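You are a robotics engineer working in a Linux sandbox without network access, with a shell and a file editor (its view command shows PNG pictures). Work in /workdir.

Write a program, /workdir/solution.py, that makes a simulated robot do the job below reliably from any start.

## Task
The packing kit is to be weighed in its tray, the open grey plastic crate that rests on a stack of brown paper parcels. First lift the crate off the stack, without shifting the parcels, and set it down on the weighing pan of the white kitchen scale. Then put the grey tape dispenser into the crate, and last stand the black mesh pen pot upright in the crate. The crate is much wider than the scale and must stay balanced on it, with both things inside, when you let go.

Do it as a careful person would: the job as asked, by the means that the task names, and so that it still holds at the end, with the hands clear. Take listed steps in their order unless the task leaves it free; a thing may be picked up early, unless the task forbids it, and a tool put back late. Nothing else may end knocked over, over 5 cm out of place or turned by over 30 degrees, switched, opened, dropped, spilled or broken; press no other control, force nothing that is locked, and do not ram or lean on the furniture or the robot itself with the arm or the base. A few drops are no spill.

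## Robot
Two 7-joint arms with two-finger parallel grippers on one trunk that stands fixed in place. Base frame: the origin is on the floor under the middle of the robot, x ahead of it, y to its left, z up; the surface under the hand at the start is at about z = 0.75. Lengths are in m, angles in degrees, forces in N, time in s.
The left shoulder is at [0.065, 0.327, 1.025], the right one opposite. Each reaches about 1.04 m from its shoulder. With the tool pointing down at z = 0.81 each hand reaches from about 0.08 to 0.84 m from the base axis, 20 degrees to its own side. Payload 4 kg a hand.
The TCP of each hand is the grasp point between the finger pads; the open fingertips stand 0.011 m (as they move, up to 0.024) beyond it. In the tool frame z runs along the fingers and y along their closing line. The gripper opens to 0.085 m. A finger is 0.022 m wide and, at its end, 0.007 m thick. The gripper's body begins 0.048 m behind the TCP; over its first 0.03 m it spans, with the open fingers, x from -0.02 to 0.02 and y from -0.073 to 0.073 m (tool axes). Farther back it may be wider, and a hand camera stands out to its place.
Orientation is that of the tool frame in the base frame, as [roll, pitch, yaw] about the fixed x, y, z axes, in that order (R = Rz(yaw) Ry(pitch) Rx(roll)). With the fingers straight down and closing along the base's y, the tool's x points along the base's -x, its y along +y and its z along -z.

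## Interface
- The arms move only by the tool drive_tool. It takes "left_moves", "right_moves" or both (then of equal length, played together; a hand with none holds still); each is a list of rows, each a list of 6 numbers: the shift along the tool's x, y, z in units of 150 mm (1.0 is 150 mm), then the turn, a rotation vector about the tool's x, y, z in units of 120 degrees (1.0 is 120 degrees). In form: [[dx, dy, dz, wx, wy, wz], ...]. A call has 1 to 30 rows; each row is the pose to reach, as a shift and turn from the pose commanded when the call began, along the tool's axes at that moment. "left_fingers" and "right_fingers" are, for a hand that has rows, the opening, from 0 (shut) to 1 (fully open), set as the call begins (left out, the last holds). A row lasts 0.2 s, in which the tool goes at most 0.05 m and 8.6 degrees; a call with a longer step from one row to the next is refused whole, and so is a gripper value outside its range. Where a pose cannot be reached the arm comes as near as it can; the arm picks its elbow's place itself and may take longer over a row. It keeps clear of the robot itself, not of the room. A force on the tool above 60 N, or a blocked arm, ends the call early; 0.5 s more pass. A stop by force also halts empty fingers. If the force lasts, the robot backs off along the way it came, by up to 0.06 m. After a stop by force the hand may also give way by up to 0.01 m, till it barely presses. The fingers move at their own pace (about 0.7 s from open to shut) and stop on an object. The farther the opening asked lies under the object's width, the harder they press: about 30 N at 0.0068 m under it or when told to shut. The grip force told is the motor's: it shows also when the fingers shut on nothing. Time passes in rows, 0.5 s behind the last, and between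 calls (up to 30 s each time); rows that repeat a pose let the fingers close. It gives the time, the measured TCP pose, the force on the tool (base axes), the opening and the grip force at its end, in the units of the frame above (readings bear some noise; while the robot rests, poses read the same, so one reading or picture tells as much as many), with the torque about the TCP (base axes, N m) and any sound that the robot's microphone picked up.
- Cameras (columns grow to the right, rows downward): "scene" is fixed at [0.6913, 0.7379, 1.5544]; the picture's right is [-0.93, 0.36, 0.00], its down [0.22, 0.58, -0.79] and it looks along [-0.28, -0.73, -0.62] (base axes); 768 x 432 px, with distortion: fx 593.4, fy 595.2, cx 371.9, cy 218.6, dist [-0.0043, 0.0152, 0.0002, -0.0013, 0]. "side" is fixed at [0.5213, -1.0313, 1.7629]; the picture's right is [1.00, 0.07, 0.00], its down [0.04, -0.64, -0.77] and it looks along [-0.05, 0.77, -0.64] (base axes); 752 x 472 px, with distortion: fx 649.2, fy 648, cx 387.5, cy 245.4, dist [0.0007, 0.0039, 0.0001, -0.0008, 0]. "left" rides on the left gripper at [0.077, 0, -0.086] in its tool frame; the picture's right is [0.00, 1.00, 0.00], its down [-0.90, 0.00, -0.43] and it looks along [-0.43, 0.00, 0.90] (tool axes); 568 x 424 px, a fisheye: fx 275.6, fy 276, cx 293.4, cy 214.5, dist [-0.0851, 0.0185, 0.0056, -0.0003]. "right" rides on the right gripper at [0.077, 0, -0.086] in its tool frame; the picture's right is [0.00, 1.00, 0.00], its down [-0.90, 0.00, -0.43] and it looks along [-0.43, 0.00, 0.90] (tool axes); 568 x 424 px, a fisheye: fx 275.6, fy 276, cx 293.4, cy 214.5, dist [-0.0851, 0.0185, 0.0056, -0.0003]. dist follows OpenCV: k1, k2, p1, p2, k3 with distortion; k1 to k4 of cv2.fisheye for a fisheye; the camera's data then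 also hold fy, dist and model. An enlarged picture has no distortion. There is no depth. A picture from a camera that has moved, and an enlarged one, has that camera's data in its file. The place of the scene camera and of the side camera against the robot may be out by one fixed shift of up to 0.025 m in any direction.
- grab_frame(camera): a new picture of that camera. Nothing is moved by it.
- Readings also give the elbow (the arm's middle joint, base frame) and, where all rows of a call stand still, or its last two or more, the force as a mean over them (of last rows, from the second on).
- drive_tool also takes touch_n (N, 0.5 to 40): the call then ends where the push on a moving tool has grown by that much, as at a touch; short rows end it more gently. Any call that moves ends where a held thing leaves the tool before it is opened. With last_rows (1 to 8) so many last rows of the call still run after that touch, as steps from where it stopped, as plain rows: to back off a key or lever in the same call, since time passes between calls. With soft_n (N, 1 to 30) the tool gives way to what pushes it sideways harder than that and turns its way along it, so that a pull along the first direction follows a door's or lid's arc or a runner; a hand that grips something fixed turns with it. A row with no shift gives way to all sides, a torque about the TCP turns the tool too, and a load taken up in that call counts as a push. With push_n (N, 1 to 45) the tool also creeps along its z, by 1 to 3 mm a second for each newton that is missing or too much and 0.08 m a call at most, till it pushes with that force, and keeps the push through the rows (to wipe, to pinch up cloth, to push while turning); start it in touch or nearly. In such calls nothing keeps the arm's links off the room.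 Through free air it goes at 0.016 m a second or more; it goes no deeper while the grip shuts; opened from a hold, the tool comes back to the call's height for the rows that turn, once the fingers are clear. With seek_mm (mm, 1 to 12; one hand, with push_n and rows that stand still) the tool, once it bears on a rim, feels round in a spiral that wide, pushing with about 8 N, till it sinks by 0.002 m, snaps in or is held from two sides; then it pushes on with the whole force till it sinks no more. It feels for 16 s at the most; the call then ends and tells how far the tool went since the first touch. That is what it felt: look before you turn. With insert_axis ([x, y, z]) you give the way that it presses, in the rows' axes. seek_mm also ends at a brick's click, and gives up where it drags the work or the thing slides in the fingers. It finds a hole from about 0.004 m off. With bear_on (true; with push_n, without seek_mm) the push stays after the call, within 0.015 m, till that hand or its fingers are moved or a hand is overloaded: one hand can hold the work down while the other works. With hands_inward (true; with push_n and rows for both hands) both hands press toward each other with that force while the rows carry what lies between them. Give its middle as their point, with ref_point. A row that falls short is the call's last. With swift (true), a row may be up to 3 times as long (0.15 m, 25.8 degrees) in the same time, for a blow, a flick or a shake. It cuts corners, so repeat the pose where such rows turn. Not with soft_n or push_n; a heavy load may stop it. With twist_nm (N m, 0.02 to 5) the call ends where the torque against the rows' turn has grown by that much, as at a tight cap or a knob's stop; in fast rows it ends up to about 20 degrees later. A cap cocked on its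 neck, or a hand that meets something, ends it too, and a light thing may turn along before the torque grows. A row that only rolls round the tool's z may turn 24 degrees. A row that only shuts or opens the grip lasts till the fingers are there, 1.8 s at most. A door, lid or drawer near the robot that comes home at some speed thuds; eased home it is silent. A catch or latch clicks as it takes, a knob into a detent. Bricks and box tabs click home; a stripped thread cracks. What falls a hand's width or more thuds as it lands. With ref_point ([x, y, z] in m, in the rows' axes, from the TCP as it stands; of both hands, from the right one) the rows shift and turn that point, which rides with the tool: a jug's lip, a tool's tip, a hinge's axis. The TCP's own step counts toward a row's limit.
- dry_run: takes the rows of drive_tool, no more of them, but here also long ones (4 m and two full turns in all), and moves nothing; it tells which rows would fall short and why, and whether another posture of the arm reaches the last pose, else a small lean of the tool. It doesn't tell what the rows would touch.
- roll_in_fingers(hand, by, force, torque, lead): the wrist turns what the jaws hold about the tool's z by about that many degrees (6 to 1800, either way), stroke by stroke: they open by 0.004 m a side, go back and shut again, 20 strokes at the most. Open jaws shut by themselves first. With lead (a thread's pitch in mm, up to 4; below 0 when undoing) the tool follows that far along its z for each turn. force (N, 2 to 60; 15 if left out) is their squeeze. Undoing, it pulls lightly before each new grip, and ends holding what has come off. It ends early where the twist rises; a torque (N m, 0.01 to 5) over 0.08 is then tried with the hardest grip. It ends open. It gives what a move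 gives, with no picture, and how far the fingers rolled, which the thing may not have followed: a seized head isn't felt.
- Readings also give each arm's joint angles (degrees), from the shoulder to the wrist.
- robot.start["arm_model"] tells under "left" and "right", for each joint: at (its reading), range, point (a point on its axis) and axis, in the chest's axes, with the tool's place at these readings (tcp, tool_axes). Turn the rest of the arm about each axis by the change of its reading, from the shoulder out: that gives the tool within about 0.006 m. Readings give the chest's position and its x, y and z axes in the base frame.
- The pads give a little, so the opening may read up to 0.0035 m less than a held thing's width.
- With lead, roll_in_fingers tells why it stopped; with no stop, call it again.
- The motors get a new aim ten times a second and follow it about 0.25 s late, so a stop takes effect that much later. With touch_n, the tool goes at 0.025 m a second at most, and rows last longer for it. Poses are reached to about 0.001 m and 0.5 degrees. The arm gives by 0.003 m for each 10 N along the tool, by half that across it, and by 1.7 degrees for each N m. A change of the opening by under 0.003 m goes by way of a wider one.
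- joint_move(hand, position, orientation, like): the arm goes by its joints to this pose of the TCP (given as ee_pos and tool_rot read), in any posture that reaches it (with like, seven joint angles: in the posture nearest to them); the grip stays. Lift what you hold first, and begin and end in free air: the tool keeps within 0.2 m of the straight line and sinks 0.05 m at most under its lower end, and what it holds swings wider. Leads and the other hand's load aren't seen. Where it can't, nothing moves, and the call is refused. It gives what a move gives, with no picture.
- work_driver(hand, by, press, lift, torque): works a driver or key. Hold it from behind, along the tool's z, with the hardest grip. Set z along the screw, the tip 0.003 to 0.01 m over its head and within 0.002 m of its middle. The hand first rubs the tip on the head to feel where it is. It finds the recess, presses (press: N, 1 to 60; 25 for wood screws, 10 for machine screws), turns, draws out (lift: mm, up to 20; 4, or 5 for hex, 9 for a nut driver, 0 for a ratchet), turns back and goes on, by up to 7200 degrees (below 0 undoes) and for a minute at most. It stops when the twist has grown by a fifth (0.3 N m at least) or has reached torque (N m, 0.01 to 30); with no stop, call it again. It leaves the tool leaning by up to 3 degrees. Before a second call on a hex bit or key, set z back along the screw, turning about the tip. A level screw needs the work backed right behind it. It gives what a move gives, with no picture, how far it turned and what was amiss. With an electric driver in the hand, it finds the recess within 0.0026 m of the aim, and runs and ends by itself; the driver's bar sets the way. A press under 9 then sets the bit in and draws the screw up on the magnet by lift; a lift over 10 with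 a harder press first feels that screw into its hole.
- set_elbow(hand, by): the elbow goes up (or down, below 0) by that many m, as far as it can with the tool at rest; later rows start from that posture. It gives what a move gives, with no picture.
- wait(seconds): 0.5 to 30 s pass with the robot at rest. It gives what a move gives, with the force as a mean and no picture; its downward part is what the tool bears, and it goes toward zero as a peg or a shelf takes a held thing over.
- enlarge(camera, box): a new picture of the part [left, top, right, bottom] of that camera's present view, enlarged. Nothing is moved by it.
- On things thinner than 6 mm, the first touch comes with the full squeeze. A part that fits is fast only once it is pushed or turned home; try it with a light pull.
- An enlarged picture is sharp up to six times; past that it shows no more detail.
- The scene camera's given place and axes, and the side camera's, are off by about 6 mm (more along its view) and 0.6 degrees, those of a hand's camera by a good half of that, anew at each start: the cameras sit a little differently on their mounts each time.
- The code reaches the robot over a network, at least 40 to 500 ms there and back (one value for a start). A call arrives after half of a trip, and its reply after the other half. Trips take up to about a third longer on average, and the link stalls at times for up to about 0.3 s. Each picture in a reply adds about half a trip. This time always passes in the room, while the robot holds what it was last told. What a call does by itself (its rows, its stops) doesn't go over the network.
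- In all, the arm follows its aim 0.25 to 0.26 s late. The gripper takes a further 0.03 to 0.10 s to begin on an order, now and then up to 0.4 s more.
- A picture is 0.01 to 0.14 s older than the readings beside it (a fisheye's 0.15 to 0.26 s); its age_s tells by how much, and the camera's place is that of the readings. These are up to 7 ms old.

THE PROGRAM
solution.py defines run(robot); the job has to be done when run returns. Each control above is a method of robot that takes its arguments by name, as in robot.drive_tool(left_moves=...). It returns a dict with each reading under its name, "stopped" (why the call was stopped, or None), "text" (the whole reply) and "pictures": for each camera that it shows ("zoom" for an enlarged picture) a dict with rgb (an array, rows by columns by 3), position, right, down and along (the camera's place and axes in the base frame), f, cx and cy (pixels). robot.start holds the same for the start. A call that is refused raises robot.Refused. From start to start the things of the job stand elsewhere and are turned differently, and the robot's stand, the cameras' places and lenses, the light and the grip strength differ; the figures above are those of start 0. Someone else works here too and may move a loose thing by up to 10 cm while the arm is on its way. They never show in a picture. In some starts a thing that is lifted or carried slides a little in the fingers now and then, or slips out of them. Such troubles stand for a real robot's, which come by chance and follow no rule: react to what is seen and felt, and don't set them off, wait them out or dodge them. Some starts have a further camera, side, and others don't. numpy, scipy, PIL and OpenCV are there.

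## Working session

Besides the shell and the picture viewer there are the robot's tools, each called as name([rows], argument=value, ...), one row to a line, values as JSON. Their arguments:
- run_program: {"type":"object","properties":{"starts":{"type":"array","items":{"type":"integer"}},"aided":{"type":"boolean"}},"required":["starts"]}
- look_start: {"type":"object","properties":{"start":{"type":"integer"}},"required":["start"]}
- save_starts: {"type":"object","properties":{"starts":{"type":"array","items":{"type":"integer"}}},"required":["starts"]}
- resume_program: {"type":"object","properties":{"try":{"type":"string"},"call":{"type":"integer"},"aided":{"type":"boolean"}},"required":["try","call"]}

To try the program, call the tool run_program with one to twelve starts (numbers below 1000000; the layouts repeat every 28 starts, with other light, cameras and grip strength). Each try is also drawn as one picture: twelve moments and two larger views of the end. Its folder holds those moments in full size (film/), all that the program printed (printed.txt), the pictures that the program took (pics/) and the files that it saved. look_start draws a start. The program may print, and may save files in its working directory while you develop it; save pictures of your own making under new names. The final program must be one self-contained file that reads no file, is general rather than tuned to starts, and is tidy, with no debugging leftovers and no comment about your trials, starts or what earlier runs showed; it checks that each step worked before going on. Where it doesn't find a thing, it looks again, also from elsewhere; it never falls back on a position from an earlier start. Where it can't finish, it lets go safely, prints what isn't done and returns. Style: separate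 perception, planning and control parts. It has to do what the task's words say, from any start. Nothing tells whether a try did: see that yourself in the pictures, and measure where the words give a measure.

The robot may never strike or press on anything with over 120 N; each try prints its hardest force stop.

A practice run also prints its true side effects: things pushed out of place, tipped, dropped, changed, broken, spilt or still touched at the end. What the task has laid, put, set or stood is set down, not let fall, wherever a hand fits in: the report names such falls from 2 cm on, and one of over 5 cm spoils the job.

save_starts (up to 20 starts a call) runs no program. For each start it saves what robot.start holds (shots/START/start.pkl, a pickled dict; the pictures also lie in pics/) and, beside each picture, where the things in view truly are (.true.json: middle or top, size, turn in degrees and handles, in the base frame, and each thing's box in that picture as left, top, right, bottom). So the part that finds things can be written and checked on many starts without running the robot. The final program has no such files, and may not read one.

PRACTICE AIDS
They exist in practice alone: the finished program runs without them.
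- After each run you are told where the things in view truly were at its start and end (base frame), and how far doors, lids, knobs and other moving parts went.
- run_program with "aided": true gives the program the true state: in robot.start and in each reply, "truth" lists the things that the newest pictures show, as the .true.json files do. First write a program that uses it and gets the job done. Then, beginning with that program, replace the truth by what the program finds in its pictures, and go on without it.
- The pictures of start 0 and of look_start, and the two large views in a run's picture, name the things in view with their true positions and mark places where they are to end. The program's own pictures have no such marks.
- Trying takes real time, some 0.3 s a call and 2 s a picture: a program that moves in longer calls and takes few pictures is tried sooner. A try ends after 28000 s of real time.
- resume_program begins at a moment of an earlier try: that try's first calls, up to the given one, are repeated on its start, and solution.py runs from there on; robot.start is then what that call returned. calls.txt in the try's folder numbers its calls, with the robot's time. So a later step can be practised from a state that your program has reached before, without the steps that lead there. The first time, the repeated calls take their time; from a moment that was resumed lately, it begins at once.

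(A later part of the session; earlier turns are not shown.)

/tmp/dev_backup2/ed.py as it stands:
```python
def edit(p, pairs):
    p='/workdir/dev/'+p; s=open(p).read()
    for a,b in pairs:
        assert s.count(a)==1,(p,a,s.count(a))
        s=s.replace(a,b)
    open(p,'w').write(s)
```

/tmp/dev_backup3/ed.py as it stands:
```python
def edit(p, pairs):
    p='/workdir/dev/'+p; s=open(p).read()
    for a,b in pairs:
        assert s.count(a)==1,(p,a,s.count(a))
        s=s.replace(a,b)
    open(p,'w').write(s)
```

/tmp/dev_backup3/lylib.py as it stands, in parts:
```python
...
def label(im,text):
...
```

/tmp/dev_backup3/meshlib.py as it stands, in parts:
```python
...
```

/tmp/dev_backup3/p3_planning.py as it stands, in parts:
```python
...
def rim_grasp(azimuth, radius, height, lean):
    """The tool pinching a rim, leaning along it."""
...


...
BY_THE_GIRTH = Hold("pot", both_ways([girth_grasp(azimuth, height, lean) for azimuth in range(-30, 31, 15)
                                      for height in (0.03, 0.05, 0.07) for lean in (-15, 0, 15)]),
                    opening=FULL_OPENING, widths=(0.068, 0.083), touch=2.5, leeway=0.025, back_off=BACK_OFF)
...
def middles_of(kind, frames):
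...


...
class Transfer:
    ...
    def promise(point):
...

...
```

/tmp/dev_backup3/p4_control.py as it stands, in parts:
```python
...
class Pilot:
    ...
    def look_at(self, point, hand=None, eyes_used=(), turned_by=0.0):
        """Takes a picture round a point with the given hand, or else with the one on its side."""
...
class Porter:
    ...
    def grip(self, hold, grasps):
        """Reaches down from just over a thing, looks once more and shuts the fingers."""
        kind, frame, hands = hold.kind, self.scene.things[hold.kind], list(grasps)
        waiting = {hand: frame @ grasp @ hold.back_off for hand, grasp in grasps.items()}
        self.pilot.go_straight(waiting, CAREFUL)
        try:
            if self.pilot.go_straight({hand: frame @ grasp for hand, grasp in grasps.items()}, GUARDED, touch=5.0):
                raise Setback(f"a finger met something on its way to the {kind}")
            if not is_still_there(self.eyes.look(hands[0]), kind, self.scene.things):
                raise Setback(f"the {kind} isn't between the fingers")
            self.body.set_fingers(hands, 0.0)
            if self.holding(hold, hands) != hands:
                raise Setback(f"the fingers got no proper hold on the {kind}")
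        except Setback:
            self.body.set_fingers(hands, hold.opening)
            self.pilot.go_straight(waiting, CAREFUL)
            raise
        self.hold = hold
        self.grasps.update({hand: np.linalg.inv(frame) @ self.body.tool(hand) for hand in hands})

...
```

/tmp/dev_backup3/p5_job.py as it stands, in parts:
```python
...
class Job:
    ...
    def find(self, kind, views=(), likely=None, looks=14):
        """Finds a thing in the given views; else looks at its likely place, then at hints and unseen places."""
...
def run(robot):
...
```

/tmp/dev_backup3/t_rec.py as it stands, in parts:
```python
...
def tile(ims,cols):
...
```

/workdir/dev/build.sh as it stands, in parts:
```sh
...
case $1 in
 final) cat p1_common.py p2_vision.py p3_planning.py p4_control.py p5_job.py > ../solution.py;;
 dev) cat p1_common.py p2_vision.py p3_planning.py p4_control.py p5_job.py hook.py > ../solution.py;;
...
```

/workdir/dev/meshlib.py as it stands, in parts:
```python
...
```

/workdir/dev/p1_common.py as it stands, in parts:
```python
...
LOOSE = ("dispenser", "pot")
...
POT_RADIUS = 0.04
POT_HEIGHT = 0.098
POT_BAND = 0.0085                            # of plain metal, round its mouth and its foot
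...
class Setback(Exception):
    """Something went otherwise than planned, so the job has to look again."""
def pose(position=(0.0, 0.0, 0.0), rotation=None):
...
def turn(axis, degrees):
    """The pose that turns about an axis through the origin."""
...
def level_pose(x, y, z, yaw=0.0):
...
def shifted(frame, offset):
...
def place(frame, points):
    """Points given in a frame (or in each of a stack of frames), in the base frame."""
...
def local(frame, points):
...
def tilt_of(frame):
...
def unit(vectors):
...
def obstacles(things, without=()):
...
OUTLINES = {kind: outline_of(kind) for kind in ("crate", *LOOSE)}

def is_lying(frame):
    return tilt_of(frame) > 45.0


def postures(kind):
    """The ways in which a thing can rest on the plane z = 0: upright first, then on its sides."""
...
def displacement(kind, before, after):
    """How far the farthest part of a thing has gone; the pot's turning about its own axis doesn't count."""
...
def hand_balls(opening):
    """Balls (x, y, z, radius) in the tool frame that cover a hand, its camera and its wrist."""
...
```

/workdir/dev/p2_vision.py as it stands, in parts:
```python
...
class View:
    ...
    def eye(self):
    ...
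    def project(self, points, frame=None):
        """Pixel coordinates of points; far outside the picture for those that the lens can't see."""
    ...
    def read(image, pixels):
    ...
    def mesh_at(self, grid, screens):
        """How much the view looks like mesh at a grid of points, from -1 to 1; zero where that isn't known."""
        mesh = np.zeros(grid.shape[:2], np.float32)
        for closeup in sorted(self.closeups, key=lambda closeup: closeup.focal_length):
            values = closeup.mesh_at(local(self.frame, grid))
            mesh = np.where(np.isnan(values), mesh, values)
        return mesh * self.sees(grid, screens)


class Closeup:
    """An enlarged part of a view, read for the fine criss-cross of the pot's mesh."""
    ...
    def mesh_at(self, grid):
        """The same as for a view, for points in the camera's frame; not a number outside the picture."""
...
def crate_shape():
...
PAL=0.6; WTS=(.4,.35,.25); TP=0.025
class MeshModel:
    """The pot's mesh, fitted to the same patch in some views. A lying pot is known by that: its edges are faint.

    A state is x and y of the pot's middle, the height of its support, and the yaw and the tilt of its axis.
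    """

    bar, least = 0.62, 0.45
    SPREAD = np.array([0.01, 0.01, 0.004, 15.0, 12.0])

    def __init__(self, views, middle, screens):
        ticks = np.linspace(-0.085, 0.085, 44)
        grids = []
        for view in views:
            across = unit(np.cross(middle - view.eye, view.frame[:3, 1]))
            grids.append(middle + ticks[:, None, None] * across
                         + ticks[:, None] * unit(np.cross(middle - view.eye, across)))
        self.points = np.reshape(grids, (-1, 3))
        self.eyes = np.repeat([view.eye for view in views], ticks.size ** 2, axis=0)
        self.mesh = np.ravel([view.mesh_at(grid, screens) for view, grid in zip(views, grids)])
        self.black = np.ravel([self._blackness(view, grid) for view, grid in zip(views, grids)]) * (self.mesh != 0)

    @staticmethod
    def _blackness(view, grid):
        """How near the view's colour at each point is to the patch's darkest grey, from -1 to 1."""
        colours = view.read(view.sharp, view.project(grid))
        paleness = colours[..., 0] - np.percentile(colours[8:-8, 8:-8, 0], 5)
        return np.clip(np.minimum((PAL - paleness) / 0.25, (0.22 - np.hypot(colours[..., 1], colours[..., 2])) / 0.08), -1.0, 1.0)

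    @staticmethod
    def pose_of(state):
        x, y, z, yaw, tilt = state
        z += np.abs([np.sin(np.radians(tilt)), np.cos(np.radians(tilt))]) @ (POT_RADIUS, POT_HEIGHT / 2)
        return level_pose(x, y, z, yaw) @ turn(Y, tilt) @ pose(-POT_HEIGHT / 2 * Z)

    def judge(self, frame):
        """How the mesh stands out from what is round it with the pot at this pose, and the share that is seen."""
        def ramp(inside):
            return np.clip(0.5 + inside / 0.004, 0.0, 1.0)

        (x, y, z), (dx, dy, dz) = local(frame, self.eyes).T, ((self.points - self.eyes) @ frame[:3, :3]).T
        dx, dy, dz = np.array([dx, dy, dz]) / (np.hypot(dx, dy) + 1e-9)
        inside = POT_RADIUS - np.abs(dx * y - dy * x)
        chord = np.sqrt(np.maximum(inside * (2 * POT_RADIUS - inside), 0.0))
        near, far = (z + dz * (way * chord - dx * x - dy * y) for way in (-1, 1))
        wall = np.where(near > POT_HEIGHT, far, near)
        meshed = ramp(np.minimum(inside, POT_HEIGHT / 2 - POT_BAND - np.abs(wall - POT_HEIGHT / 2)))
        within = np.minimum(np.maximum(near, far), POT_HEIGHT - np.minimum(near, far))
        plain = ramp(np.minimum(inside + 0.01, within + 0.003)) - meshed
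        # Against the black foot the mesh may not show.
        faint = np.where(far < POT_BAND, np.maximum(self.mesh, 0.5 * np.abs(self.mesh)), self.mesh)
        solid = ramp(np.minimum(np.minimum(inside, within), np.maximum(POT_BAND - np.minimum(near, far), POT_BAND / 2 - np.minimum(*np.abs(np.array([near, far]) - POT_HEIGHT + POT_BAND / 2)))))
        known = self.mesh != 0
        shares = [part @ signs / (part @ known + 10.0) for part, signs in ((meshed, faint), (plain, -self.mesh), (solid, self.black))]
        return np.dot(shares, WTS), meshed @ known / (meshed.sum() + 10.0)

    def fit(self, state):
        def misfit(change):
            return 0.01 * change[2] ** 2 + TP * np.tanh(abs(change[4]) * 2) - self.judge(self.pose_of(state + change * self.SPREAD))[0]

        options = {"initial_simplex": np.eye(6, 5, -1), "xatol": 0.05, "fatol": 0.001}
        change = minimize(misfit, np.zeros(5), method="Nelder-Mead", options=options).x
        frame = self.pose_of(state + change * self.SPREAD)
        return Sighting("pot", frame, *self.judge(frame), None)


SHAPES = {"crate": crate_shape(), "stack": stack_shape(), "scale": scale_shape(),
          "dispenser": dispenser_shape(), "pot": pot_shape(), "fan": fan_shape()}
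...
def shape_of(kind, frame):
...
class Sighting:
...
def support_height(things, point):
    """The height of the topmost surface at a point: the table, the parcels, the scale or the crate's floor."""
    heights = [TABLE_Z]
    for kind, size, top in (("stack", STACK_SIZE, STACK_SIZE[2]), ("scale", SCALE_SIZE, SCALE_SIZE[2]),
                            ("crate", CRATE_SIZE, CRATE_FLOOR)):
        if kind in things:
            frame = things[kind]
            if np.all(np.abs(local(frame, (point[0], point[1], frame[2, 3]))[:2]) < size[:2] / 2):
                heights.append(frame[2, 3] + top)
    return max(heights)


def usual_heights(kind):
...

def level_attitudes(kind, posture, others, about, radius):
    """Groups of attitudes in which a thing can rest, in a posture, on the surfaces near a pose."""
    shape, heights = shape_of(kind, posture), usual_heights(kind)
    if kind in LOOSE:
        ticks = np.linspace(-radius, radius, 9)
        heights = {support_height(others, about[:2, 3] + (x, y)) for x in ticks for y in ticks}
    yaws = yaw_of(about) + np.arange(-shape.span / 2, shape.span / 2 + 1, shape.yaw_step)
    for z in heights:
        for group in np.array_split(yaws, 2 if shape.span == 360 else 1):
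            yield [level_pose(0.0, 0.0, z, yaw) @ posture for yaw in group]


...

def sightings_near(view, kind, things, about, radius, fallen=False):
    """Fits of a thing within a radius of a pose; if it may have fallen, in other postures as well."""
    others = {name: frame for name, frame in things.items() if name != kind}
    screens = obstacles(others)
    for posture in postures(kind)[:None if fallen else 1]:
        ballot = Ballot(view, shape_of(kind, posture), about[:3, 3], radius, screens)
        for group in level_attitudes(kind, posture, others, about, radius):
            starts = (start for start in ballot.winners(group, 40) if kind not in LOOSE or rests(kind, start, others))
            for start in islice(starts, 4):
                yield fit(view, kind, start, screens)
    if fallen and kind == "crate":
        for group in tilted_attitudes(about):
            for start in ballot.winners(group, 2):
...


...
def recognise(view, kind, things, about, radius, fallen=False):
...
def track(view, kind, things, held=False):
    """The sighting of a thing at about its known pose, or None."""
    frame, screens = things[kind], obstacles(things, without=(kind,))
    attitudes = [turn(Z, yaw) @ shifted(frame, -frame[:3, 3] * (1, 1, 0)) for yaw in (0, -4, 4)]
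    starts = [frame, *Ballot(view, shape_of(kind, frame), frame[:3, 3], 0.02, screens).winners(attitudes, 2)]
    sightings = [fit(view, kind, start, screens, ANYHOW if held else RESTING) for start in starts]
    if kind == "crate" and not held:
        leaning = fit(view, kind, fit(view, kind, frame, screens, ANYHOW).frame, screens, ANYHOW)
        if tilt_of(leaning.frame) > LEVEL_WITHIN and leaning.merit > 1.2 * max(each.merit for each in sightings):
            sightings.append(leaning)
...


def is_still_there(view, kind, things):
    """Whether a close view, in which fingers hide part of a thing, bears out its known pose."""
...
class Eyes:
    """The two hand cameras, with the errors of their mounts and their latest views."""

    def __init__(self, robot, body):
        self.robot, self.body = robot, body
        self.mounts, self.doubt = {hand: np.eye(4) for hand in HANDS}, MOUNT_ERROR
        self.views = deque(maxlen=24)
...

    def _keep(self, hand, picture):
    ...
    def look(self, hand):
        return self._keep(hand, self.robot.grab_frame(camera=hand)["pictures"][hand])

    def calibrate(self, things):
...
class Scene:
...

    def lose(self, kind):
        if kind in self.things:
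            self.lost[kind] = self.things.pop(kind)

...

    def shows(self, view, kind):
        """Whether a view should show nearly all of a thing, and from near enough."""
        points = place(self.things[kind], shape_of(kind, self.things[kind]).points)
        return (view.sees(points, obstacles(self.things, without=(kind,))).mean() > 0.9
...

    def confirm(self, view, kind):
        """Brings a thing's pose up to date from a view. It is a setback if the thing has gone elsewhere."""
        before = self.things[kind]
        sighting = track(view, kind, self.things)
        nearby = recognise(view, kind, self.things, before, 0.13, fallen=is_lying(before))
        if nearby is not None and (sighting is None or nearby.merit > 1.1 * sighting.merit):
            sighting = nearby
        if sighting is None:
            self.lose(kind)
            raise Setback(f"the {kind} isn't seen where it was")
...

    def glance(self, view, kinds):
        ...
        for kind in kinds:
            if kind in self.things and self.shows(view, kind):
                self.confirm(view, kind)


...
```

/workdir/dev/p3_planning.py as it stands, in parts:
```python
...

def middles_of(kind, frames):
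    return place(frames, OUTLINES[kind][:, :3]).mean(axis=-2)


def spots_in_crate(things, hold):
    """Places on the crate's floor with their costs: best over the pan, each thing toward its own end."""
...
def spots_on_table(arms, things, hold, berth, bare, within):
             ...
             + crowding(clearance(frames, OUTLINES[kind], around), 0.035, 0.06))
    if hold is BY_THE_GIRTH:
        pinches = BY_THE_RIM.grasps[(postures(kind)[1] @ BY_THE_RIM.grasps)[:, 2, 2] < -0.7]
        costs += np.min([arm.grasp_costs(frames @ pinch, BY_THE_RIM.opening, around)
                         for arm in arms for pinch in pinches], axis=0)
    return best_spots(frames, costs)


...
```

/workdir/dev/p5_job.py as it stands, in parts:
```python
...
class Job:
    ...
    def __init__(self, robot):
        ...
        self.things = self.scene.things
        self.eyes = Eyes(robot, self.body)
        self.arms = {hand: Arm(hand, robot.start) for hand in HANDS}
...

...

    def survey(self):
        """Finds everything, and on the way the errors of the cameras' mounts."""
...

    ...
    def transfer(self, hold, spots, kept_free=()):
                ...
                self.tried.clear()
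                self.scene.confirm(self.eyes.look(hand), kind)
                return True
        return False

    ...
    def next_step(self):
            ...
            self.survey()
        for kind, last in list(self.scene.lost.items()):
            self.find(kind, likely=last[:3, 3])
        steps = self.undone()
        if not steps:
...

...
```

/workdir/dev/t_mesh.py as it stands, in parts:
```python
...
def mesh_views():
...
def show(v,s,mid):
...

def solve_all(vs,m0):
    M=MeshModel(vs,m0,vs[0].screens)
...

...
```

```bash
cd /workdir/dev; python3 - <<'E'
from ed import edit
s=open('p2_vision.py').read()
a=s.index('PAL=0.6'); b=s.index('SHAPES = {"crate": crate_shape()')
s=s[:a]+'''class MeshModel:
    """The pot's mesh and black parts against one patch in some views. A lying pot is known by these.

    A state is x and y of the pot's middle, the height of its support, and the yaw and the tilt of its axis.
    """

    bar, least = 0.52, 0.6
    SPREAD = np.array([0.01, 0.01, 0.004, 15.0, 12.0])

    def __init__(self, views, middle, screens):
        ticks, parts = np.linspace(-0.085, 0.085, 44), []
        for view in views:
            sight = middle - view.eye
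            across = unit(np.cross(sight, view.frame[:3, 1]))
            grid = middle + ticks[:, None, None] * across + ticks[:, None] * unit(np.cross(sight, across))
            brightness, *hues = np.moveaxis(view.read(view.sharp, view.project(grid)), 2, 0)
            darkest = np.percentile(brightness[8:-8, 8:-8], 5)
            black = np.minimum((darkest + 0.6 - brightness) / 0.25, (0.22 - np.hypot(*hues)) / 0.08).clip(-1.0, 1.0)
            parts.append(np.dstack([np.broadcast_to(view.eye, grid.shape), grid - view.eye,
                                    view.mesh_at(grid, screens), black]))
        table = np.reshape(parts, (-1, 8))
        self.eyes, self.rays, self.mesh, self.known = table[:, :3], table[:, 3:6], table[:, 6], table[:, 6] != 0
        self.middle, self.black = middle, table[:, 7] * self.known

    @staticmethod
    def pose_of(state):
        x, y, z, yaw, tilt = state
        z += np.abs([np.sin(np.radians(tilt)), np.cos(np.radians(tilt))]) @ (POT_RADIUS, POT_HEIGHT / 2)
        return level_pose(x, y, z, yaw) @ turn(Y, tilt) @ pose(-POT_HEIGHT / 2 * Z)

    def _crossings(self, frame):
        """How deep each ray cuts the pot's endless tube, and at what heights it goes in and out."""
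        (x, y, z), rays = local(frame, self.eyes).T, (self.rays @ frame[:3, :3]).T
        dx, dy, dz = rays / (np.hypot(*rays[:2]) + 1e-9)
        depth = POT_RADIUS - np.abs(dx * y - dy * x)
        chord = np.sqrt(np.maximum(depth * (2 * POT_RADIUS - depth), 0.0))
        return depth, np.array([z + dz * (way * chord - dx * x - dy * y) for way in (-1, 1)])

    def judge(self, frame):
        """The sighting of the pot at this pose."""
        def inside(*margins):
            return np.clip(0.5 + np.min(margins, axis=0) / 0.004, 0.0, 1.0)

        depth, heights = self._crossings(frame)
        within = np.minimum(heights.max(axis=0), POT_HEIGHT - heights.min(axis=0))
        wall = np.where(heights[0] > POT_HEIGHT, heights[1], heights[0])
        meshed = inside(depth, wall - POT_BAND, POT_HEIGHT - POT_BAND - wall)
        plain = inside(depth + 0.01, within + 0.003) - meshed
        foot, lip = POT_BAND - heights, POT_BAND / 2 - np.abs(heights - POT_HEIGHT + POT_BAND / 2)
        solid = inside(depth, within, np.maximum(foot, lip).max(axis=0))
        # Against the black foot the mesh may not show.
        faint = np.where(foot[1] > 0.0, np.maximum(self.mesh, 0.5 * self.known), self.mesh)
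        score = sum(weight * (part @ signs) / (part @ self.known + 10.0) for weight, part, signs
                    in ((0.4, meshed, faint), (0.35, plain, -self.mesh), (0.25, solid, self.black)))
        return Sighting("pot", frame, score, meshed @ self.known / (meshed.sum() + 10.0), None)

    def fit(self, state):
        def misfit(change):
            unusual = 0.01 * change[2] ** 2 + 0.025 * np.tanh(2.0 * abs(change[4]))
            return unusual - self.judge(self.pose_of(state + change * self.SPREAD)).score

        options = {"initial_simplex": np.eye(6, 5, -1), "xatol": 0.05, "fatol": 0.001}
        change = minimize(misfit, np.zeros(5), method="Nelder-Mead", options=options).x
        return self.judge(self.pose_of(state + change * self.SPREAD))

    def sightings(self, support, count):
        """Fits from so many of the likeliest ways to stand or lie on a support, the best first."""
        states = [np.array([*self.middle[:2], support, *angles])
                  for angles in [(0.0, 0.0), *product(range(0, 360, 30), [90.0])]]
        states.sort(key=lambda state: -self.judge(self.pose_of(state)).score)
        return sorted(map(self.fit, states[:count]), key=lambda sighting: -sighting.score)


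'''+s[b:]
open('p2_vision.py','w').write(s)
edit('p2_vision.py',[
('''def level_attitudes(kind, posture, others, about, radius):
    """Groups of attitudes in which a thing can rest, in a posture, on the surfaces near a pose."""
    shape, heights = shape_of(kind, posture), usual_heights(kind)
    if kind in LOOSE:
        ticks = np.linspace(-radius, radius, 9)
        heights = {support_height(others, about[:2, 3] + (x, y)) for x in ticks for y in ticks}
    yaws''','''def supports_near(things, about, radius):
    ticks = np.linspace(-radius, radius, 9)
    return {support_height(things, about[:2, 3] + (x, y)) for x in ticks for y in ticks}


def level_attitudes(kind, posture, others, about, radius):
    """Groups of attitudes in which a thing can rest, in a posture, on the surfaces near a pose."""
    shape = shape_of(kind, posture)
    heights = supports_near(others, about, radius) if kind in LOOSE else usual_heights(kind)
    yaws'''),
('''def sightings_near(view, kind, things, about, radius, fallen=False):
    """Fits of a thing within a radius of a pose; if it may have fallen, in other postures as well."""
    others = {name: frame for name, frame in things.items() if name != kind}
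    screens = obstacles(others)
    for posture in postures(kind)[:None if fallen else 1]:
''','''def mesh_sightings(view, others, about, radius):
    """Fits of the pot to the largest patches of mesh within a radius of a pose."""
    ticks, screens = np.arange(-radius, radius, 0.008), obstacles(others)
    for support in supports_near(others, about, radius):
        grid = np.dstack(np.broadcast_arrays(about[0, 3] + ticks[:, None], about[1, 3] + ticks, support + POT_RADIUS))
        density = cv2.GaussianBlur(view.mesh_at(grid, screens), (0, 0), 3.0)
        peaks = (density >= cv2.dilate(density, np.ones((7, 7), np.uint8))) & (density > 0.1)
        for middle in grid[peaks][np.argsort(-density[peaks])[:5]]:
            if support == support_height(others, middle):
                sighting = MeshModel([view], middle, screens).sightings(support, 4)[0]
                upright = level_pose(*middles_of("pot", sighting.frame)[:2], support)
                yield sighting if is_lying(sighting.frame) else fit(view, "pot", upright, screens)


def sightings_near(view, kind, things, about, radius, fallen=False):
    """Fits of a thing within a radius of a pose; if it may have fallen, in other postures as well."""
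    others = {name: frame for name, frame in things.items() if name != kind}
    screens = obstacles(others)
    if fallen and kind == "pot":
        yield from mesh_sightings(view, others, about, radius)
    for posture in postures(kind)[:None if fallen and kind != "pot" else 1]:
'''),
('''    frame = things[kind]
    sighting = fit(view, kind, frame, obstacles(things, without=(kind,)))
    return sighting.score >= 0.6 * shape_of(kind, frame).bar and displacement(kind, frame, sighting.frame) <= 0.01
''','''    frame, screens = things[kind], obstacles(things, without=(kind,))
    if shape_of(kind, frame) is MeshModel:
        sighting = MeshModel([view], middles_of(kind, frame), screens).judge(frame)
    else:
        sighting = fit(view, kind, frame, screens)
    return sighting.score >= 0.6 * shape_of(kind, frame).bar and displacement(kind, frame, sighting.frame) <= 0.01
'''),
('''    def __init__(self, robot, body):
        self.robot, self.body = robot, body
        self.mounts''','''    def __init__(self, robot, body, scene):
        self.robot, self.body, self.scene = robot, body, scene
        self.mounts'''),
('''        return self._keep(hand, self.robot.grab_frame(camera=hand)["pictures"][hand])
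''','''        view = self._keep(hand, self.robot.grab_frame(camera=hand)["pictures"][hand])
        if "pot" in self.scene.lost or self.scene.is_lying("pot"):
            view.closeups = [Closeup(view, self.robot.enlarge(camera=hand, box=box)["pictures"]["zoom"])
                             for box in Closeup.BOXES]
        return view
'''),
('''    def lose(self, kind):
''','''    def is_lying(self, kind):
        return kind in self.things and is_lying(self.things[kind])

    def lose(self, kind):
'''),
('''    def shows(self, view, kind):
        """Whether a view should show nearly all of a thing, and from near enough."""
''','''    def size_up_pot(self, views):
        """Fits the lying pot to several views at once, and tells whether they leave no doubt where its mouth is."""
        middle, others = middles_of("pot", self.things["pot"]), dict(self.things)
        del others["pot"]
        best, *rivals = MeshModel(views, middle, obstacles(others)).sightings(support_height(others, middle), 8)
        if best.score < 0.85 * MeshModel.bar:
            self.lose("pot")
            raise Setback("the views of the lying pot don't agree")
        self.things["pot"] = best.frame if is_lying(best.frame) else level_pose(*best.frame[:3, 3])
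        return all(rival.score < best.score - 0.04 or rival.frame[:3, 2] @ best.frame[:3, 2] > 0.7 for rival in rivals)

    def shows(self, view, kind):
        """Whether a view should show nearly all of a thing, and from near enough."""
'''),
('''        before = self.things[kind]
        sighting = track(view, kind, self.things)
        nearby = recognise(view, kind, self.things, before, 0.13, fallen=is_lying(before))
        if nearby is not None and (sighting is None or nearby.merit > 1.1 * sighting.merit):
            sighting = nearby
        if sighting is None:
''','''        before, sighting = self.things[kind], None
        if shape_of(kind, before) is not MeshModel:
            sighting = track(view, kind, self.things)
            nearby = recognise(view, kind, self.things, before, 0.13, fallen=is_lying(before))
            if nearby is not None and (sighting is None or nearby.merit > 1.1 * sighting.merit):
                sighting = nearby
        elif is_still_there(view, kind, self.things):
            return
        if sighting is None:
'''),
('''            if kind in self.things and self.shows(view, kind):
''','''            if kind in self.things and not self.is_lying(kind) and self.shows(view, kind):
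'''),
])
edit('p3_planning.py',[('''def middles_of(kind, frames):
    return place(frames, OUTLINES[kind][:, :3]).mean(axis=-2)


''','')])
edit('p1_common.py',[('''def is_lying(frame):''','''def middles_of(kind, frames):
    return place(frames, OUTLINES[kind][:, :3]).mean(axis=-2)


def is_lying(frame):''')])
edit('p4_control.py',[('''            if not is_still_there(self.eyes.look(hands[0]), kind, self.scene.things):''',
'''            if not (is_lying(frame) or is_still_there(self.eyes.look(hands[0]), kind, self.scene.things)):''')])
edit('p5_job.py',[("Eyes(robot, self.body)","Eyes(robot, self.body, self.scene)"),
('''    def survey(self):''','''    def find_again(self, kind):
        """Finds a lost thing. A lying pot is then looked at from more sides, to tell its mouth from its foot."""
        self.find(kind, likely=self.scene.lost[kind][:3, 3])
        views = [self.eyes.views[-1]]
        while kind == "pot" and self.scene.is_lying(kind) and len(views) < 4:
            with suppress(Stuck):
                self.pilot.look_at(middles_of(kind, self.things[kind]), eyes_used=[view.eye for view in views])
            views.append(self.eyes.views[-1])
            if self.scene.size_up_pot(views):
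                return

    def survey(self):'''),
('''        for kind, last in list(self.scene.lost.items()):
            self.find(kind, likely=last[:3, 3])
''','''        for kind in list(self.scene.lost):
            self.find_again(kind)
'''),
('''                self.scene.confirm(self.eyes.look(hand), kind)
                return True
''','''                if hold is BY_THE_GIRTH:
                    self.scene.lose(kind)    # it may have rolled
                else:
                    self.scene.confirm(self.eyes.look(hand), kind)
                return True
''')])
s=open('t_mesh.py').read()
s=s[:s.index("def solve_all")]+'''
AXIS={('4',137):90,('4',54):-90,('1',-176):-72,('13',-117):-90,('11',60):90,('15',-174):-90}
if __name__=='__main__':
  for v in mesh_views():
    mid=np.array(v.c['centre']); t=time.time(); v.things['pot']=pose(mid)
    S=list(sightings_near(v,'pot',v.things,level_pose(*(v.eye+0.15*v.frame[:3,2])),0.5,True)); t=time.time()-t
    near=lambda s: np.linalg.norm((middles_of('pot',s.frame)-mid)[:2])
    def f(L):
        L=[s for s in L if s.seen>0.15]
        if not L: return '-'
        s=max(L,key=lambda s:s.merit); return f"{s.score:.2f}/{s.seen:.2f}"+(f"@{near(s)*1000:.0f}" if near(s)<0.05 else '')
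    tr=MeshModel.pose_of([*mid[:2],0.75,v.c['yaw']+AXIS[v.run[9:],int(v.c['yaw'])],v.c['tilt']]); tr=shifted(tr,mid-middles_of('pot',tr)); M=MeshModel([v],mid,v.screens)
    print(v.run[9:],v.call,'true',f([s for s in S if is_lying(s.frame) and near(s)<0.05]),'false lying',f([s for s in S if is_lying(s.frame) and near(s)>=0.05]),'upright',f([s for s in S if not is_lying(s.frame)]),
      'judge',*[f"{M.judge(shifted(tr,d)).score:.2f}" for d in (0*X,.01*X,.01*Y,.025*X,.025*Y)],f"{t:.1f}s")
'''
open('t_mesh.py','w').write(s)
E
python3 t_mesh.py
```

```text
4 36 true 0.84/0.98@7 false lying 0.50/0.83 upright 0.49/0.24 judge 0.79 0.55 0.56 0.24 0.29 2.7s
4 46 true 0.81/0.98@9 false lying - upright 0.36/0.18 judge 0.74 0.45 0.51 0.27 0.33 1.8s
4 56 true 0.87/0.72@10 false lying 0.58/0.96 upright 0.46/0.23 judge 0.83 0.63 0.64 0.38 0.34 3.3s
4 66 true 0.80/0.98@17 false lying 0.46/0.97 upright 0.48/0.24 judge 0.82 0.60 0.67 0.30 0.43 2.3s
4 76 true 0.61/0.98@12 false lying - upright 0.42/0.21 judge 0.55 0.44 0.34 0.34 0.27 2.4s
4 86 true 0.62/0.98@2 false lying - upright - judge 0.55 0.43 0.31 0.35 0.18 1.7s
1 34 true 0.73/0.98@5 false lying - upright - judge 0.68 0.48 0.52 0.28 0.28 2.2s
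1 44 true 0.65/0.98@2 false lying - upright - judge 0.65 0.42 0.51 0.23 0.36 1.9s
1 54 true 0.63/0.98@2 false lying - upright 0.30/0.15 judge 0.62 0.41 0.48 0.27 0.36 1.9s
1 64 true 0.53/0.98@17 false lying - upright 0.44/0.17 judge 0.66 0.44 0.44 0.29 0.30 2.2s
1 74 true - false lying - upright - judge 0.69 0.50 0.48 0.26 0.27 2.4s
1 87 true - false lying 0.26/0.98 upright 0.40/0.20 judge 0.71 0.46 0.54 0.32 0.37 4.3s
1 100 true 0.58/0.98@6 false lying - upright - judge 0.66 0.42 0.42 0.19 0.39 1.9s
13 35 true 0.79/0.98@1 false lying 0.49/0.63 upright - judge 0.78 0.48 0.52 0.14 0.20 2.3s
13 45 true 0.65/0.98@1 false lying 0.41/0.95 upright 0.31/0.15@12 judge 0.64 0.32 0.40 0.17 0.14 2.3s
13 55 true 0.67/0.98@1 false lying 0.47/0.48 upright - judge 0.65 0.31 0.45 0.14 0.18 1.9s
13 65 true 0.78/0.98@3 false lying 0.49/0.41 upright 0.31/0.15@15 judge 0.71 0.44 0.61 0.12 0.24 2.4s
13 75 true 0.68/0.98@4 false lying - upright 0.35/0.18 judge 0.52 0.29 0.47 0.19 0.17 2.9s
13 85 true 0.76/0.98@4 false lying - upright 0.31/0.16@22 judge 0.73 0.32 0.62 0.06 0.27 2.3s
11 36 true 0.65/0.92@0 false lying - upright - judge 0.65 0.41 0.38 0.04 0.04 2.1s
11 46 true 0.56/0.98@3 false lying - upright - judge 0.55 0.14 0.33 0.07 0.05 2.5s
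11 56 true 0.54/0.98@1 false lying - upright 0.34/0.17@21 judge 0.52 0.26 0.34 0.08 0.07 2.9s
11 66 true - false lying - upright 0.31/0.15@39 judge 0.31 -0.08 0.29 -0.26 0.12 2.9s
11 75 true 0.61/0.98@3 false lying - upright - judge 0.60 0.21 0.44 -0.03 0.20 2.6s
15 40 true 0.79/0.93@3 false lying - upright - judge 0.72 0.53 0.60 0.27 0.25 3.1s
15 50 true - false lying - upright - judge 0.67 0.42 0.52 0.18 0.31 2.1s
15 60 true 0.71/0.97@3 false lying 0.04/0.98 upright 0.34/0.17 judge 0.67 0.47 0.50 0.23 0.19 2.9s
15 70 true - false lying - upright 0.43/0.17 judge 0.58 0.32 0.57 0.12 0.41 1.9s
15 83 true 0.80/0.86@11 false lying 0.08/0.98 upright 0.30/0.15@25 judge 0.84 0.62 0.68 0.37 0.42 3.9s
```

```bash
cd /workdir/dev; python3 - <<'E'
from ed import edit
edit('p2_vision.py',[("            if support == support_height(others, middle):","            if abs(support - support_height(others, middle)) < 0.02:")])
E
cat > /tmp/c.py <<'E'
src=open('/workdir/dev/p2_vision.py').read()
exec(open('/workdir/dev/t_mesh.py').read().split("if __name__")[0])
cls=src[src.index('class MeshModel'):src.index('SHAPES = {"crate"')].replace('        return Sighting("pot", frame, score,','        self.parts=[(p@s)/(p@self.known+10) for p,s in ((meshed,faint),(plain,-self.mesh),(solid,self.black),(meshed,self.black))]\n        return Sighting("pot", frame, score,')
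exec(cls); ims=[]
for v in mesh_views():
    mid=np.array(v.c['centre']); S=[s for s in mesh_sightings(v,v.things,level_pose(*(v.eye+0.15*v.frame[:3,2])),0.5) if is_lying(s.frame) and s.seen>0.55]
    for tr in (True,False):
        L=[s for s in S if (np.linalg.norm((middles_of('pot',s.frame)-mid)[:2])<0.05)==tr and s.score>0.35]
        if L:
            s=max(L,key=lambda s:s.score); m=middles_of('pot',s.frame); M=MeshModel([v],m,v.screens); M.judge(s.frame)
            print('T' if tr else 'FALSE',v.run[9:],v.call,f'{s.score:.2f}',np.round(M.parts,2),end=' | ' if tr else '\n')
            if not tr: ims.append(label(show(v,s,m),f"{v.run[9:]} {v.call} {s.score:.2f}"))
cv2.imwrite('/tmp/o.png',tile(ims,8))
E
python3 /tmp/c.py
```

```text
T 4 36 0.86 [0.88 0.87 0.82 0.62] | FALSE 4 36 0.50 [ 0.53  0.71  0.23 -0.65]
T 4 46 0.83 [0.91 0.79 0.79 0.75] | T 4 56 0.87 [0.89 0.86 0.81 0.82] | FALSE 4 56 0.58 [ 0.74  0.7   0.26 -0.58]
T 4 66 0.80 [0.75 0.84 0.82 0.77] | FALSE 4 66 0.46 [ 0.84  0.33  0.14 -0.66]
T 4 76 0.61 [0.74 0.56 0.44 0.15] | T 4 86 0.62 [0.83 0.51 0.36 0.5 ] | T 1 34 0.73 [0.88 0.72 0.49 0.45] | T 1 44 0.65 [0.82 0.68 0.33 0.68] | T 1 54 0.63 [0.77 0.5  0.58 0.7 ] | T 1 64 0.57 [0.62 0.59 0.47 0.3 ] | T 1 74 0.72 [0.79 0.85 0.34 0.42] | T 1 87 0.75 [0.79 0.73 0.54 0.55] | T 1 100 0.61 [0.62 0.76 0.41 0.56] | T 13 35 0.79 [0.93 0.82 0.54 0.18] | FALSE 13 35 0.49 [ 0.39  0.78  0.27 -0.18]
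T 13 45 0.65 [ 0.93  0.6   0.28 -0.38] | FALSE 13 45 0.41 [ 0.53  0.85 -0.85 -0.92]
T 13 55 0.67 [ 0.94  0.63  0.31 -0.41] | T 13 65 0.78 [0.94 0.76 0.55 0.38] | T 13 75 0.68 [ 0.95  0.53  0.4  -0.17] | T 13 85 0.76 [0.93 0.84 0.45 0.24] | T 11 36 0.65 [ 0.97  0.32  0.54 -0.12] | T 11 46 0.56 [ 0.96  0.27  0.35 -0.23] | T 11 56 0.54 [ 0.97  0.19  0.37 -0.24] | T 11 75 0.61 [ 0.89  0.49  0.34 -0.24] | T 15 40 0.79 [0.94 0.79 0.58 0.54] | T 15 60 0.71 [ 0.93  0.67  0.38 -0.01] | T 15 83 0.80 [ 0.81  0.8   0.74 -0.27] | 
```

View /tmp/o.png

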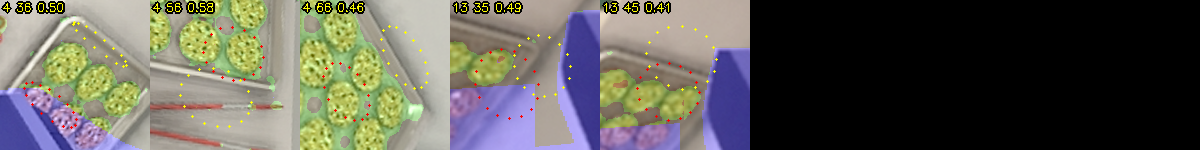

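```bash
cd /workdir/dev; cat > /tmp/c.py <<'E'
exec(open('/workdir/dev/t_mesh.py').read().split("if __name__")[0])
for v in mesh_views():
    mid=np.array(v.c['centre']); S=[s for s in mesh_sightings(v,v.things,level_pose(*(v.eye+0.15*v.frame[:3,2])),0.5) if is_lying(s.frame) and s.seen>0.55]
    for tr in (True,False):
        L=[s for s in S if (np.linalg.norm((middles_of('pot',s.frame)-mid)[:2])<0.05)==tr and s.score>0.35]
        if L:
            s=max(L,key=lambda s:s.score); m=middles_of('pot',s.frame); t=np.linspace(-.05,.05,28); G=m+t[:,None,None]*X+t[:,None]*Y
            c=v.read(v.sharp,v.project(G)); k=v.mesh_at(G,v.screens)>0; u=v.sharp[v.usable>0][:,0]
            print('T' if tr else 'FALSE',v.run[9:],v.call,f"y{np.median(c[k][:,1]):.2f} r{np.median(c[k][:,2]):.2f} p5 {np.percentile(c[...,0],5)-np.percentile(u,5):.2f} med {np.median(c[k][:,0])-np.percentile(u,90):.2f}",end=' | ' if tr else '\n')
E
python3 /tmp/c.py
```

```text
T 4 36 y0.05 r0.01 p5 -0.27 med -1.26 | FALSE 4 36 y0.55 r0.26 p5 0.24 med -0.63
T 4 46 y0.04 r0.00 p5 -0.01 med -1.04 | T 4 56 y0.04 r0.00 p5 -0.37 med -1.40 | FALSE 4 56 y0.54 r0.25 p5 0.33 med -0.64
T 4 66 y0.05 r0.00 p5 -0.24 med -1.41 | FALSE 4 66 y0.47 r0.22 p5 0.39 med -0.68
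T 4 76 y0.04 r0.00 p5 -0.36 med -1.33 | T 4 86 y0.03 r0.00 p5 -0.31 med -1.42 | T 1 34 y0.01 r0.01 p5 -0.22 med -1.18 | T 1 44 y0.00 r0.02 p5 -0.45 med -1.37 | T 1 54 y0.01 r0.02 p5 -0.40 med -1.32 | T 1 64 y0.01 r0.02 p5 -0.41 med -1.22 | T 1 74 y0.01 r0.01 p5 -0.02 med -1.39 | T 1 87 y-0.03 r-0.01 p5 -0.21 med -1.41 | T 1 100 y0.00 r0.02 p5 -0.17 med -1.74 | T 13 35 y0.13 r0.10 p5 -0.28 med -0.85 | FALSE 13 35 y0.55 r0.33 p5 0.37 med -0.59
T 13 45 y0.13 r0.10 p5 -0.42 med -0.67 | FALSE 13 45 y0.60 r0.35 p5 0.28 med -0.62
T 13 55 y0.12 r0.10 p5 -0.27 med -0.61 | T 13 65 y0.13 r0.10 p5 0.21 med -0.54 | T 13 75 y0.13 r0.11 p5 -0.22 med -0.85 | T 13 85 y0.13 r0.10 p5 -0.03 med -0.98 | T 11 36 y0.08 r-0.11 p5 -0.11 med -1.18 | T 11 46 y0.15 r-0.02 p5 -0.26 med -1.19 | T 11 56 y0.09 r-0.05 p5 -0.38 med -1.24 | T 11 75 y0.08 r-0.10 p5 -0.13 med -1.33 | T 15 40 y0.02 r-0.00 p5 -0.13 med -0.98 | T 15 60 y0.01 r-0.01 p5 -0.27 med -0.96 | T 15 83 y0.06 r0.04 p5 -0.08 med -1.12 | 
```

```bash
cd /workdir/dev; python3 - <<'E'
from ed import edit
edit('p2_vision.py',[('''        mesh = np.zeros(grid.shape[:2], np.float32)
        for closeup in sorted(self.closeups, key=lambda closeup: closeup.focal_length):
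            values = closeup.mesh_at(local(self.frame, grid))
            mesh = np.where(np.isnan(values), mesh, values)
''','''        mesh = np.zeros(grid.shape[:2], np.float32)
        untinted = np.clip((0.45 - self.read(self.soft, self.project(grid))[..., 1]) / 0.08, -1.0, 1.0)
        for closeup in sorted(self.closeups, key=lambda closeup: closeup.focal_length):
            values = np.minimum(closeup.mesh_at(local(self.frame, grid)), untinted)
            mesh = np.where(np.isnan(values), mesh, values)
'''),("bar, least = 0.52, 0.6","bar, least = 0.5, 0.6"),
('''        sighting = MeshModel([view], middles_of(kind, frame), screens).judge(frame)
    else:
        sighting = fit(view, kind, frame, screens)
''','''        return MeshModel([view], middles_of(kind, frame), screens).judge(frame).score >= 0.72 * MeshModel.bar
    sighting = fit(view, kind, frame, screens)
''')])
E
python3 t_mesh.py | awk '{print $1,$2,$4,"F",$7,"J",$11}' | paste -sd'|' | fold -w 200
```

```text
4 36 0.86/0.98@4 F 0.25/0.18 J 0.79|4 46 0.83/0.98@9 F - J 0.74|4 56 0.87/0.72@10 F 0.34/0.98 J 0.83|4 66 0.80/0.98@17 F - J 0.82|4 76 0.61/0.98@12 F - J 0.55|4 86 0.62/0.98@2 F - J 0.55|1 34 0.73/0.9
8@5 F - J 0.68|1 44 0.65/0.98@2 F - J 0.65|1 54 0.63/0.98@2 F - J 0.62|1 64 0.57/0.98@15 F - J 0.66|1 74 0.72/0.98@5 F - J 0.69|1 87 0.75/0.89@7 F 0.36/0.97 J 0.71|1 100 0.61/0.98@8 F - J 0.66|13 35 0
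.79/0.98@1 F - J 0.78|13 45 0.65/0.98@1 F - J 0.64|13 55 0.67/0.98@1 F - J 0.65|13 65 0.78/0.98@3 F 0.30/0.79 J 0.71|13 75 0.69/0.98@5 F - J 0.52|13 85 0.76/0.98@4 F - J 0.73|11 36 0.65/0.92@0 F - J 0
.65|11 46 0.57/0.98@3 F - J 0.56|11 56 0.55/0.98@1 F - J 0.53|11 66 - F - J 0.31|11 75 0.62/0.98@2 F - J 0.61|15 40 0.79/0.93@3 F - J 0.72|15 50 - F - J 0.67|15 60 0.71/0.97@3 F 0.06/0.98 J 0.67|15 70
 - F - J 0.58|15 83 - F 0.10/0.98 J 0.79
```

```bash
cd /workdir/dev; python3 - <<'E'
from ed import edit
edit('p2_vision.py',[('''        states = [np.array([*self.middle[:2], support, *angles])
                  for angles in [(0.0, 0.0), *product(range(0, 360, 30), [90.0])]]
        states.sort(key=lambda state: -self.judge(self.pose_of(state)).score)
        return sorted(map(self.fit, states[:count]), key=lambda sighting: -sighting.score)
''','''        def promise(state):
            return self.judge(self.pose_of(state)).score

        states = [np.array([*self.middle[:2], support, 0.0, 0.0])]
        for yaw in range(0, 360, 30):
            middles = place(level_pose(*self.middle, yaw), np.outer((-0.02, 0.0, 0.02), X))
            states.append(max((np.array([x, y, support, yaw, 90.0]) for x, y, _ in middles), key=promise))
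        return sorted(map(self.fit, sorted(states, key=promise)[-count:]), key=lambda sighting: -sighting.score)
''')])
E
python3 t_mesh.py | awk '{print $1,$2,$4,"F",$7}' | paste -sd'|' | fold -w 200
cat > /tmp/d.py <<'E'
exec(open('/workdir/dev/lib.py').read())
def shell(P):
    r=np.hypot(P[...,0],P[...,1]); return np.hypot(np.abs(r-0.039)-0.001,np.maximum(np.abs(P[...,2]-0.049)-0.049,0))
for op in (0.04,0.03):
  B=hand_balls(op)
  for L in (0,30,45,52,60,68,75):
    g=rim_grasp(0,POT_RADIUS-0.002,POT_HEIGHT,L); F=np.array([g@pose(-d*Z) for d in np.linspace(0,0.075,16)])
    gap=(shell(place(F,B[:,:3]))-B[:,3]); Bc=hand_balls(0.004); pad=place(g,[(x,0,z) for x in np.linspace(-.011,.011,12) for z in np.linspace(-0.014,0.024,20)])
    print(op,L,'gap at grasp %.1f on way %.1f'%(gap[0].min()*1000,gap.min()*1000),'pad overlap area %.0f mm2, deepest %.1f'%((pad[:,2]<POT_HEIGHT).mean()*22*38,(POT_HEIGHT-pad[:,2].min())*1000))
E
python3 /tmp/d.py
```

```text
4 36 0.86/0.98@4 F 0.86/0.61|4 46 0.83/0.98@9 F -|4 56 0.88/0.72@7 F 0.44/0.98|4 66 0.86/0.98@7 F -|4 76 0.61/0.98@12 F -|4 86 0.62/0.98@2 F -|1 34 0.73/0.98@5 F -|1 44 0.65/0.98@2 F -|1 54 0.63/0.98@
2 F -|1 64 0.57/0.98@17 F -|1 74 0.72/0.98@5 F -|1 87 0.72/0.88@10 F 0.36/0.96|1 100 0.61/0.98@8 F -|13 35 0.79/0.98@1 F -|13 45 0.65/0.98@2 F -|13 55 0.67/0.98@2 F -|13 65 0.78/0.98@3 F 0.85/0.90|13 
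75 0.69/0.98@5 F -|13 85 0.84/0.98@4 F -|11 36 0.65/0.92@0 F -|11 46 0.57/0.98@3 F -|11 56 0.55/0.98@1 F -|11 66 - F -|11 75 0.61/0.98@3 F -|15 40 0.79/0.93@3 F -|15 50 - F -|15 60 0.71/0.97@3 F 0.06/
0.98|15 70 - F -|15 83 0.80/0.97@1 F 0.11/0.98
0.04 0 gap at grasp 18.3 on way 18.3 pad overlap area 585 mm2, deepest 28.0
0.04 30 gap at grasp 14.0 on way 13.8 pad overlap area 606 mm2, deepest 29.7
0.04 45 gap at grasp 7.6 on way 7.6 pad overlap area 606 mm2, deepest 27.6
0.04 52 gap at grasp 3.8 on way 3.8 pad overlap area 599 mm2, deepest 25.9
0.04 60 gap at grasp -0.6 on way -0.6 pad overlap area 582 mm2, deepest 23.5
0.04 68 gap at grasp -4.9 on way -4.9 pad overlap area 543 mm2, deepest 20.7
0.04 75 gap at grasp -8.5 on way -8.5 pad overlap area 502 mm2, deepest 17.9
0.03 0 gap at grasp 13.4 on way 13.4 pad overlap area 585 mm2, deepest 28.0
0.03 30 gap at grasp 10.5 on way 10.5 pad overlap area 606 mm2, deepest 29.7
0.03 45 gap at grasp 6.8 on way 6.7 pad overlap area 606 mm2, deepest 27.6
0.03 52 gap at grasp 3.0 on way 3.0 pad overlap area 599 mm2, deepest 25.9
0.03 60 gap at grasp -1.2 on way -1.2 pad overlap area 582 mm2, deepest 23.5
0.03 68 gap at grasp -5.5 on way -5.5 pad overlap area 543 mm2, deepest 20.7
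0.03 75 gap at grasp -9.1 on way -9.1 pad overlap area 502 mm2, deepest 17.9
```

```bash
cd /workdir/dev; cat > /tmp/c.py <<'E'
exec(open('/workdir/dev/t_mesh.py').read().split("if __name__")[0])
for v in mesh_views():
    if (v.run[9:],v.call) not in (('4',36),('13',65)): continue
    mid=np.array(v.c['centre']); v.things['pot']=pose(mid)
    for s in sightings_near(v,'pot',v.things,level_pose(*(v.eye+0.15*v.frame[:3,2])),0.5,True):
        if s.score>0.5: print(v.run,middles_of('pot',s.frame).round(3),mid,round(tilt_of(s.frame)),round(s.score,2),round(s.seen,2))
E
python3 /tmp/c.py
```

```text
021_start4 [ 0.533 -0.584  0.793] [ 0.537 -0.578  0.797] 90 0.84 0.98
021_start4 [ 0.458 -0.774  0.805] [ 0.537 -0.578  0.797] 120 0.86 0.61
021_start4 [ 0.533 -0.579  0.807] [ 0.537 -0.578  0.797] 90 0.86 0.98
021_start4 [ 0.493 -0.789  0.813] [ 0.537 -0.578  0.797] 98 0.78 0.08
021_start13 [ 0.677 -0.3    0.792] [ 0.679 -0.302  0.79 ] 90 0.78 0.98
021_start13 [ 0.536 -0.802  0.809] [ 0.679 -0.302  0.79 ] 114 0.85 0.9
021_start13 [ 0.676 -0.303  0.805] [ 0.679 -0.302  0.79 ] 90 0.76 0.98
```

```bash
cd /workdir/dev; python3 - <<'E'
from ed import edit
edit('p2_vision.py',[("meshed @ self.known / (meshed.sum() + 10.0), None)","meshed @ self.known / max(meshed.sum(), 0.15 * meshed.size), None)"),
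('''method="Nelder-Mead", options=options).x''','''method="Nelder-Mead", bounds=[(-3.0, 3.0)] * 5, options=options).x''')])
E
python3 t_mesh.py | awk '{print $4,"F",$7}' | paste -sd'|' | fold -w 200
cat > /tmp/d.py <<'E'
exec(open('/workdir/dev/lib.py').read())
def shell(P):
    r=np.hypot(P[...,0],P[...,1]); return np.hypot(np.abs(r-0.039)-0.001,np.maximum(np.abs(P[...,2]-0.049)-0.049,0))
for op in (0.04,):
  B=hand_balls(op)
  for L in (60,68,75,90):
   for back,out in ((0.008,0),(0.012,0),(0.012,0.003),(0.016,0.002),(0.016,0.0)):
    g=pose(out*Z)@rim_grasp(0,POT_RADIUS-0.002,POT_HEIGHT,L)@pose(-back*Z); F=np.array([g@pose(-d*Z) for d in np.linspace(0,0.075,16)])
    gap=(shell(place(F,B[:,:3]))-B[:,3]); pad=place(g,[(x,0,z) for x in np.linspace(-.011,.011,12) for z in np.linspace(-0.014,0.024,20)])
    print(L,back,out,'gap %.1f way %.1f'%(gap[0].min()*1000,gap.min()*1000),'area %.0f deepest %.1f'%((pad[:,2]<POT_HEIGHT).mean()*22*38,(POT_HEIGHT-pad[:,2].min())*1000),end=' | ')
   print()
E
python3 /tmp/d.py
```

```text
0.86/1.00@4 F 0.70/0.45|0.83/1.00@9 F -|0.88/0.74@7 F 0.38/1.00|0.86/1.00@7 F -|0.61/1.00@12 F -|0.62/1.00@2 F -|0.73/1.00@5 F -|0.65/1.00@2 F -|0.63/1.00@2 F -|0.57/1.00@16 F -|0.72/1.00@5 F -|0.72/0
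.90@10 F 0.34/0.96|0.61/1.00@8 F -|0.79/1.00@1 F -|0.65/1.00@2 F -|0.67/1.00@2 F -|0.78/1.00@3 F 0.63/0.76|0.69/1.00@5 F -|0.84/1.00@4 F -|0.65/0.94@0 F -|0.57/1.00@3 F -|0.55/1.00@1 F -|- F -|0.61/1.
00@3 F -|0.79/0.95@3 F -|- F -|0.71/1.00@3 F 0.06/1.00|- F -|0.80/1.00@0 F 0.11/1.00
60 0.008 0 gap 3.0 way 2.8 area 439 deepest 19.5 | 60 0.012 0 gap 2.9 way 2.9 area 359 deepest 17.5 | 60 0.012 0.003 gap 5.2 way 5.2 area 254 deepest 14.5 | 60 0.016 0.002 gap 4.7 way 4.6 area 223 deepest 13.5 | 60 0.016 0.0 gap 2.8 way 2.8 area 286 deepest 15.5 | 
68 0.008 0 gap -0.4 way -1.1 area 432 deepest 17.7 | 68 0.012 0 gap -1.1 way -1.1 area 376 deepest 16.2 | 68 0.012 0.003 gap 1.7 way 1.7 area 265 deepest 13.2 | 68 0.016 0.002 gap 1.0 way 1.0 area 244 deepest 12.7 | 68 0.016 0.0 gap -0.9 way -0.9 area 320 deepest 14.7 | 
75 0.008 0 gap -3.1 way -4.5 area 428 deepest 15.8 | 75 0.012 0 gap -4.5 way -4.5 area 390 deepest 14.8 | 75 0.012 0.003 gap -1.6 way -1.6 area 282 deepest 11.8 | 75 0.016 0.002 gap -2.2 way -2.2 area 282 deepest 11.7 | 75 0.016 0.0 gap -3.9 way -3.9 area 355 deepest 13.7 | 
90 0.008 0 gap -6.4 way -11.4 area 418 deepest 11.0 | 90 0.012 0 gap -10.4 way -10.7 area 418 deepest 11.0 | 90 0.012 0.003 gap -8.6 way -8.7 area 279 deepest 8.0 | 90 0.016 0.002 gap -10.0 way -10.0 area 348 deepest 9.0 | 90 0.016 0.0 gap -11.7 way -11.7 area 418 deepest 11.0 | 
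```

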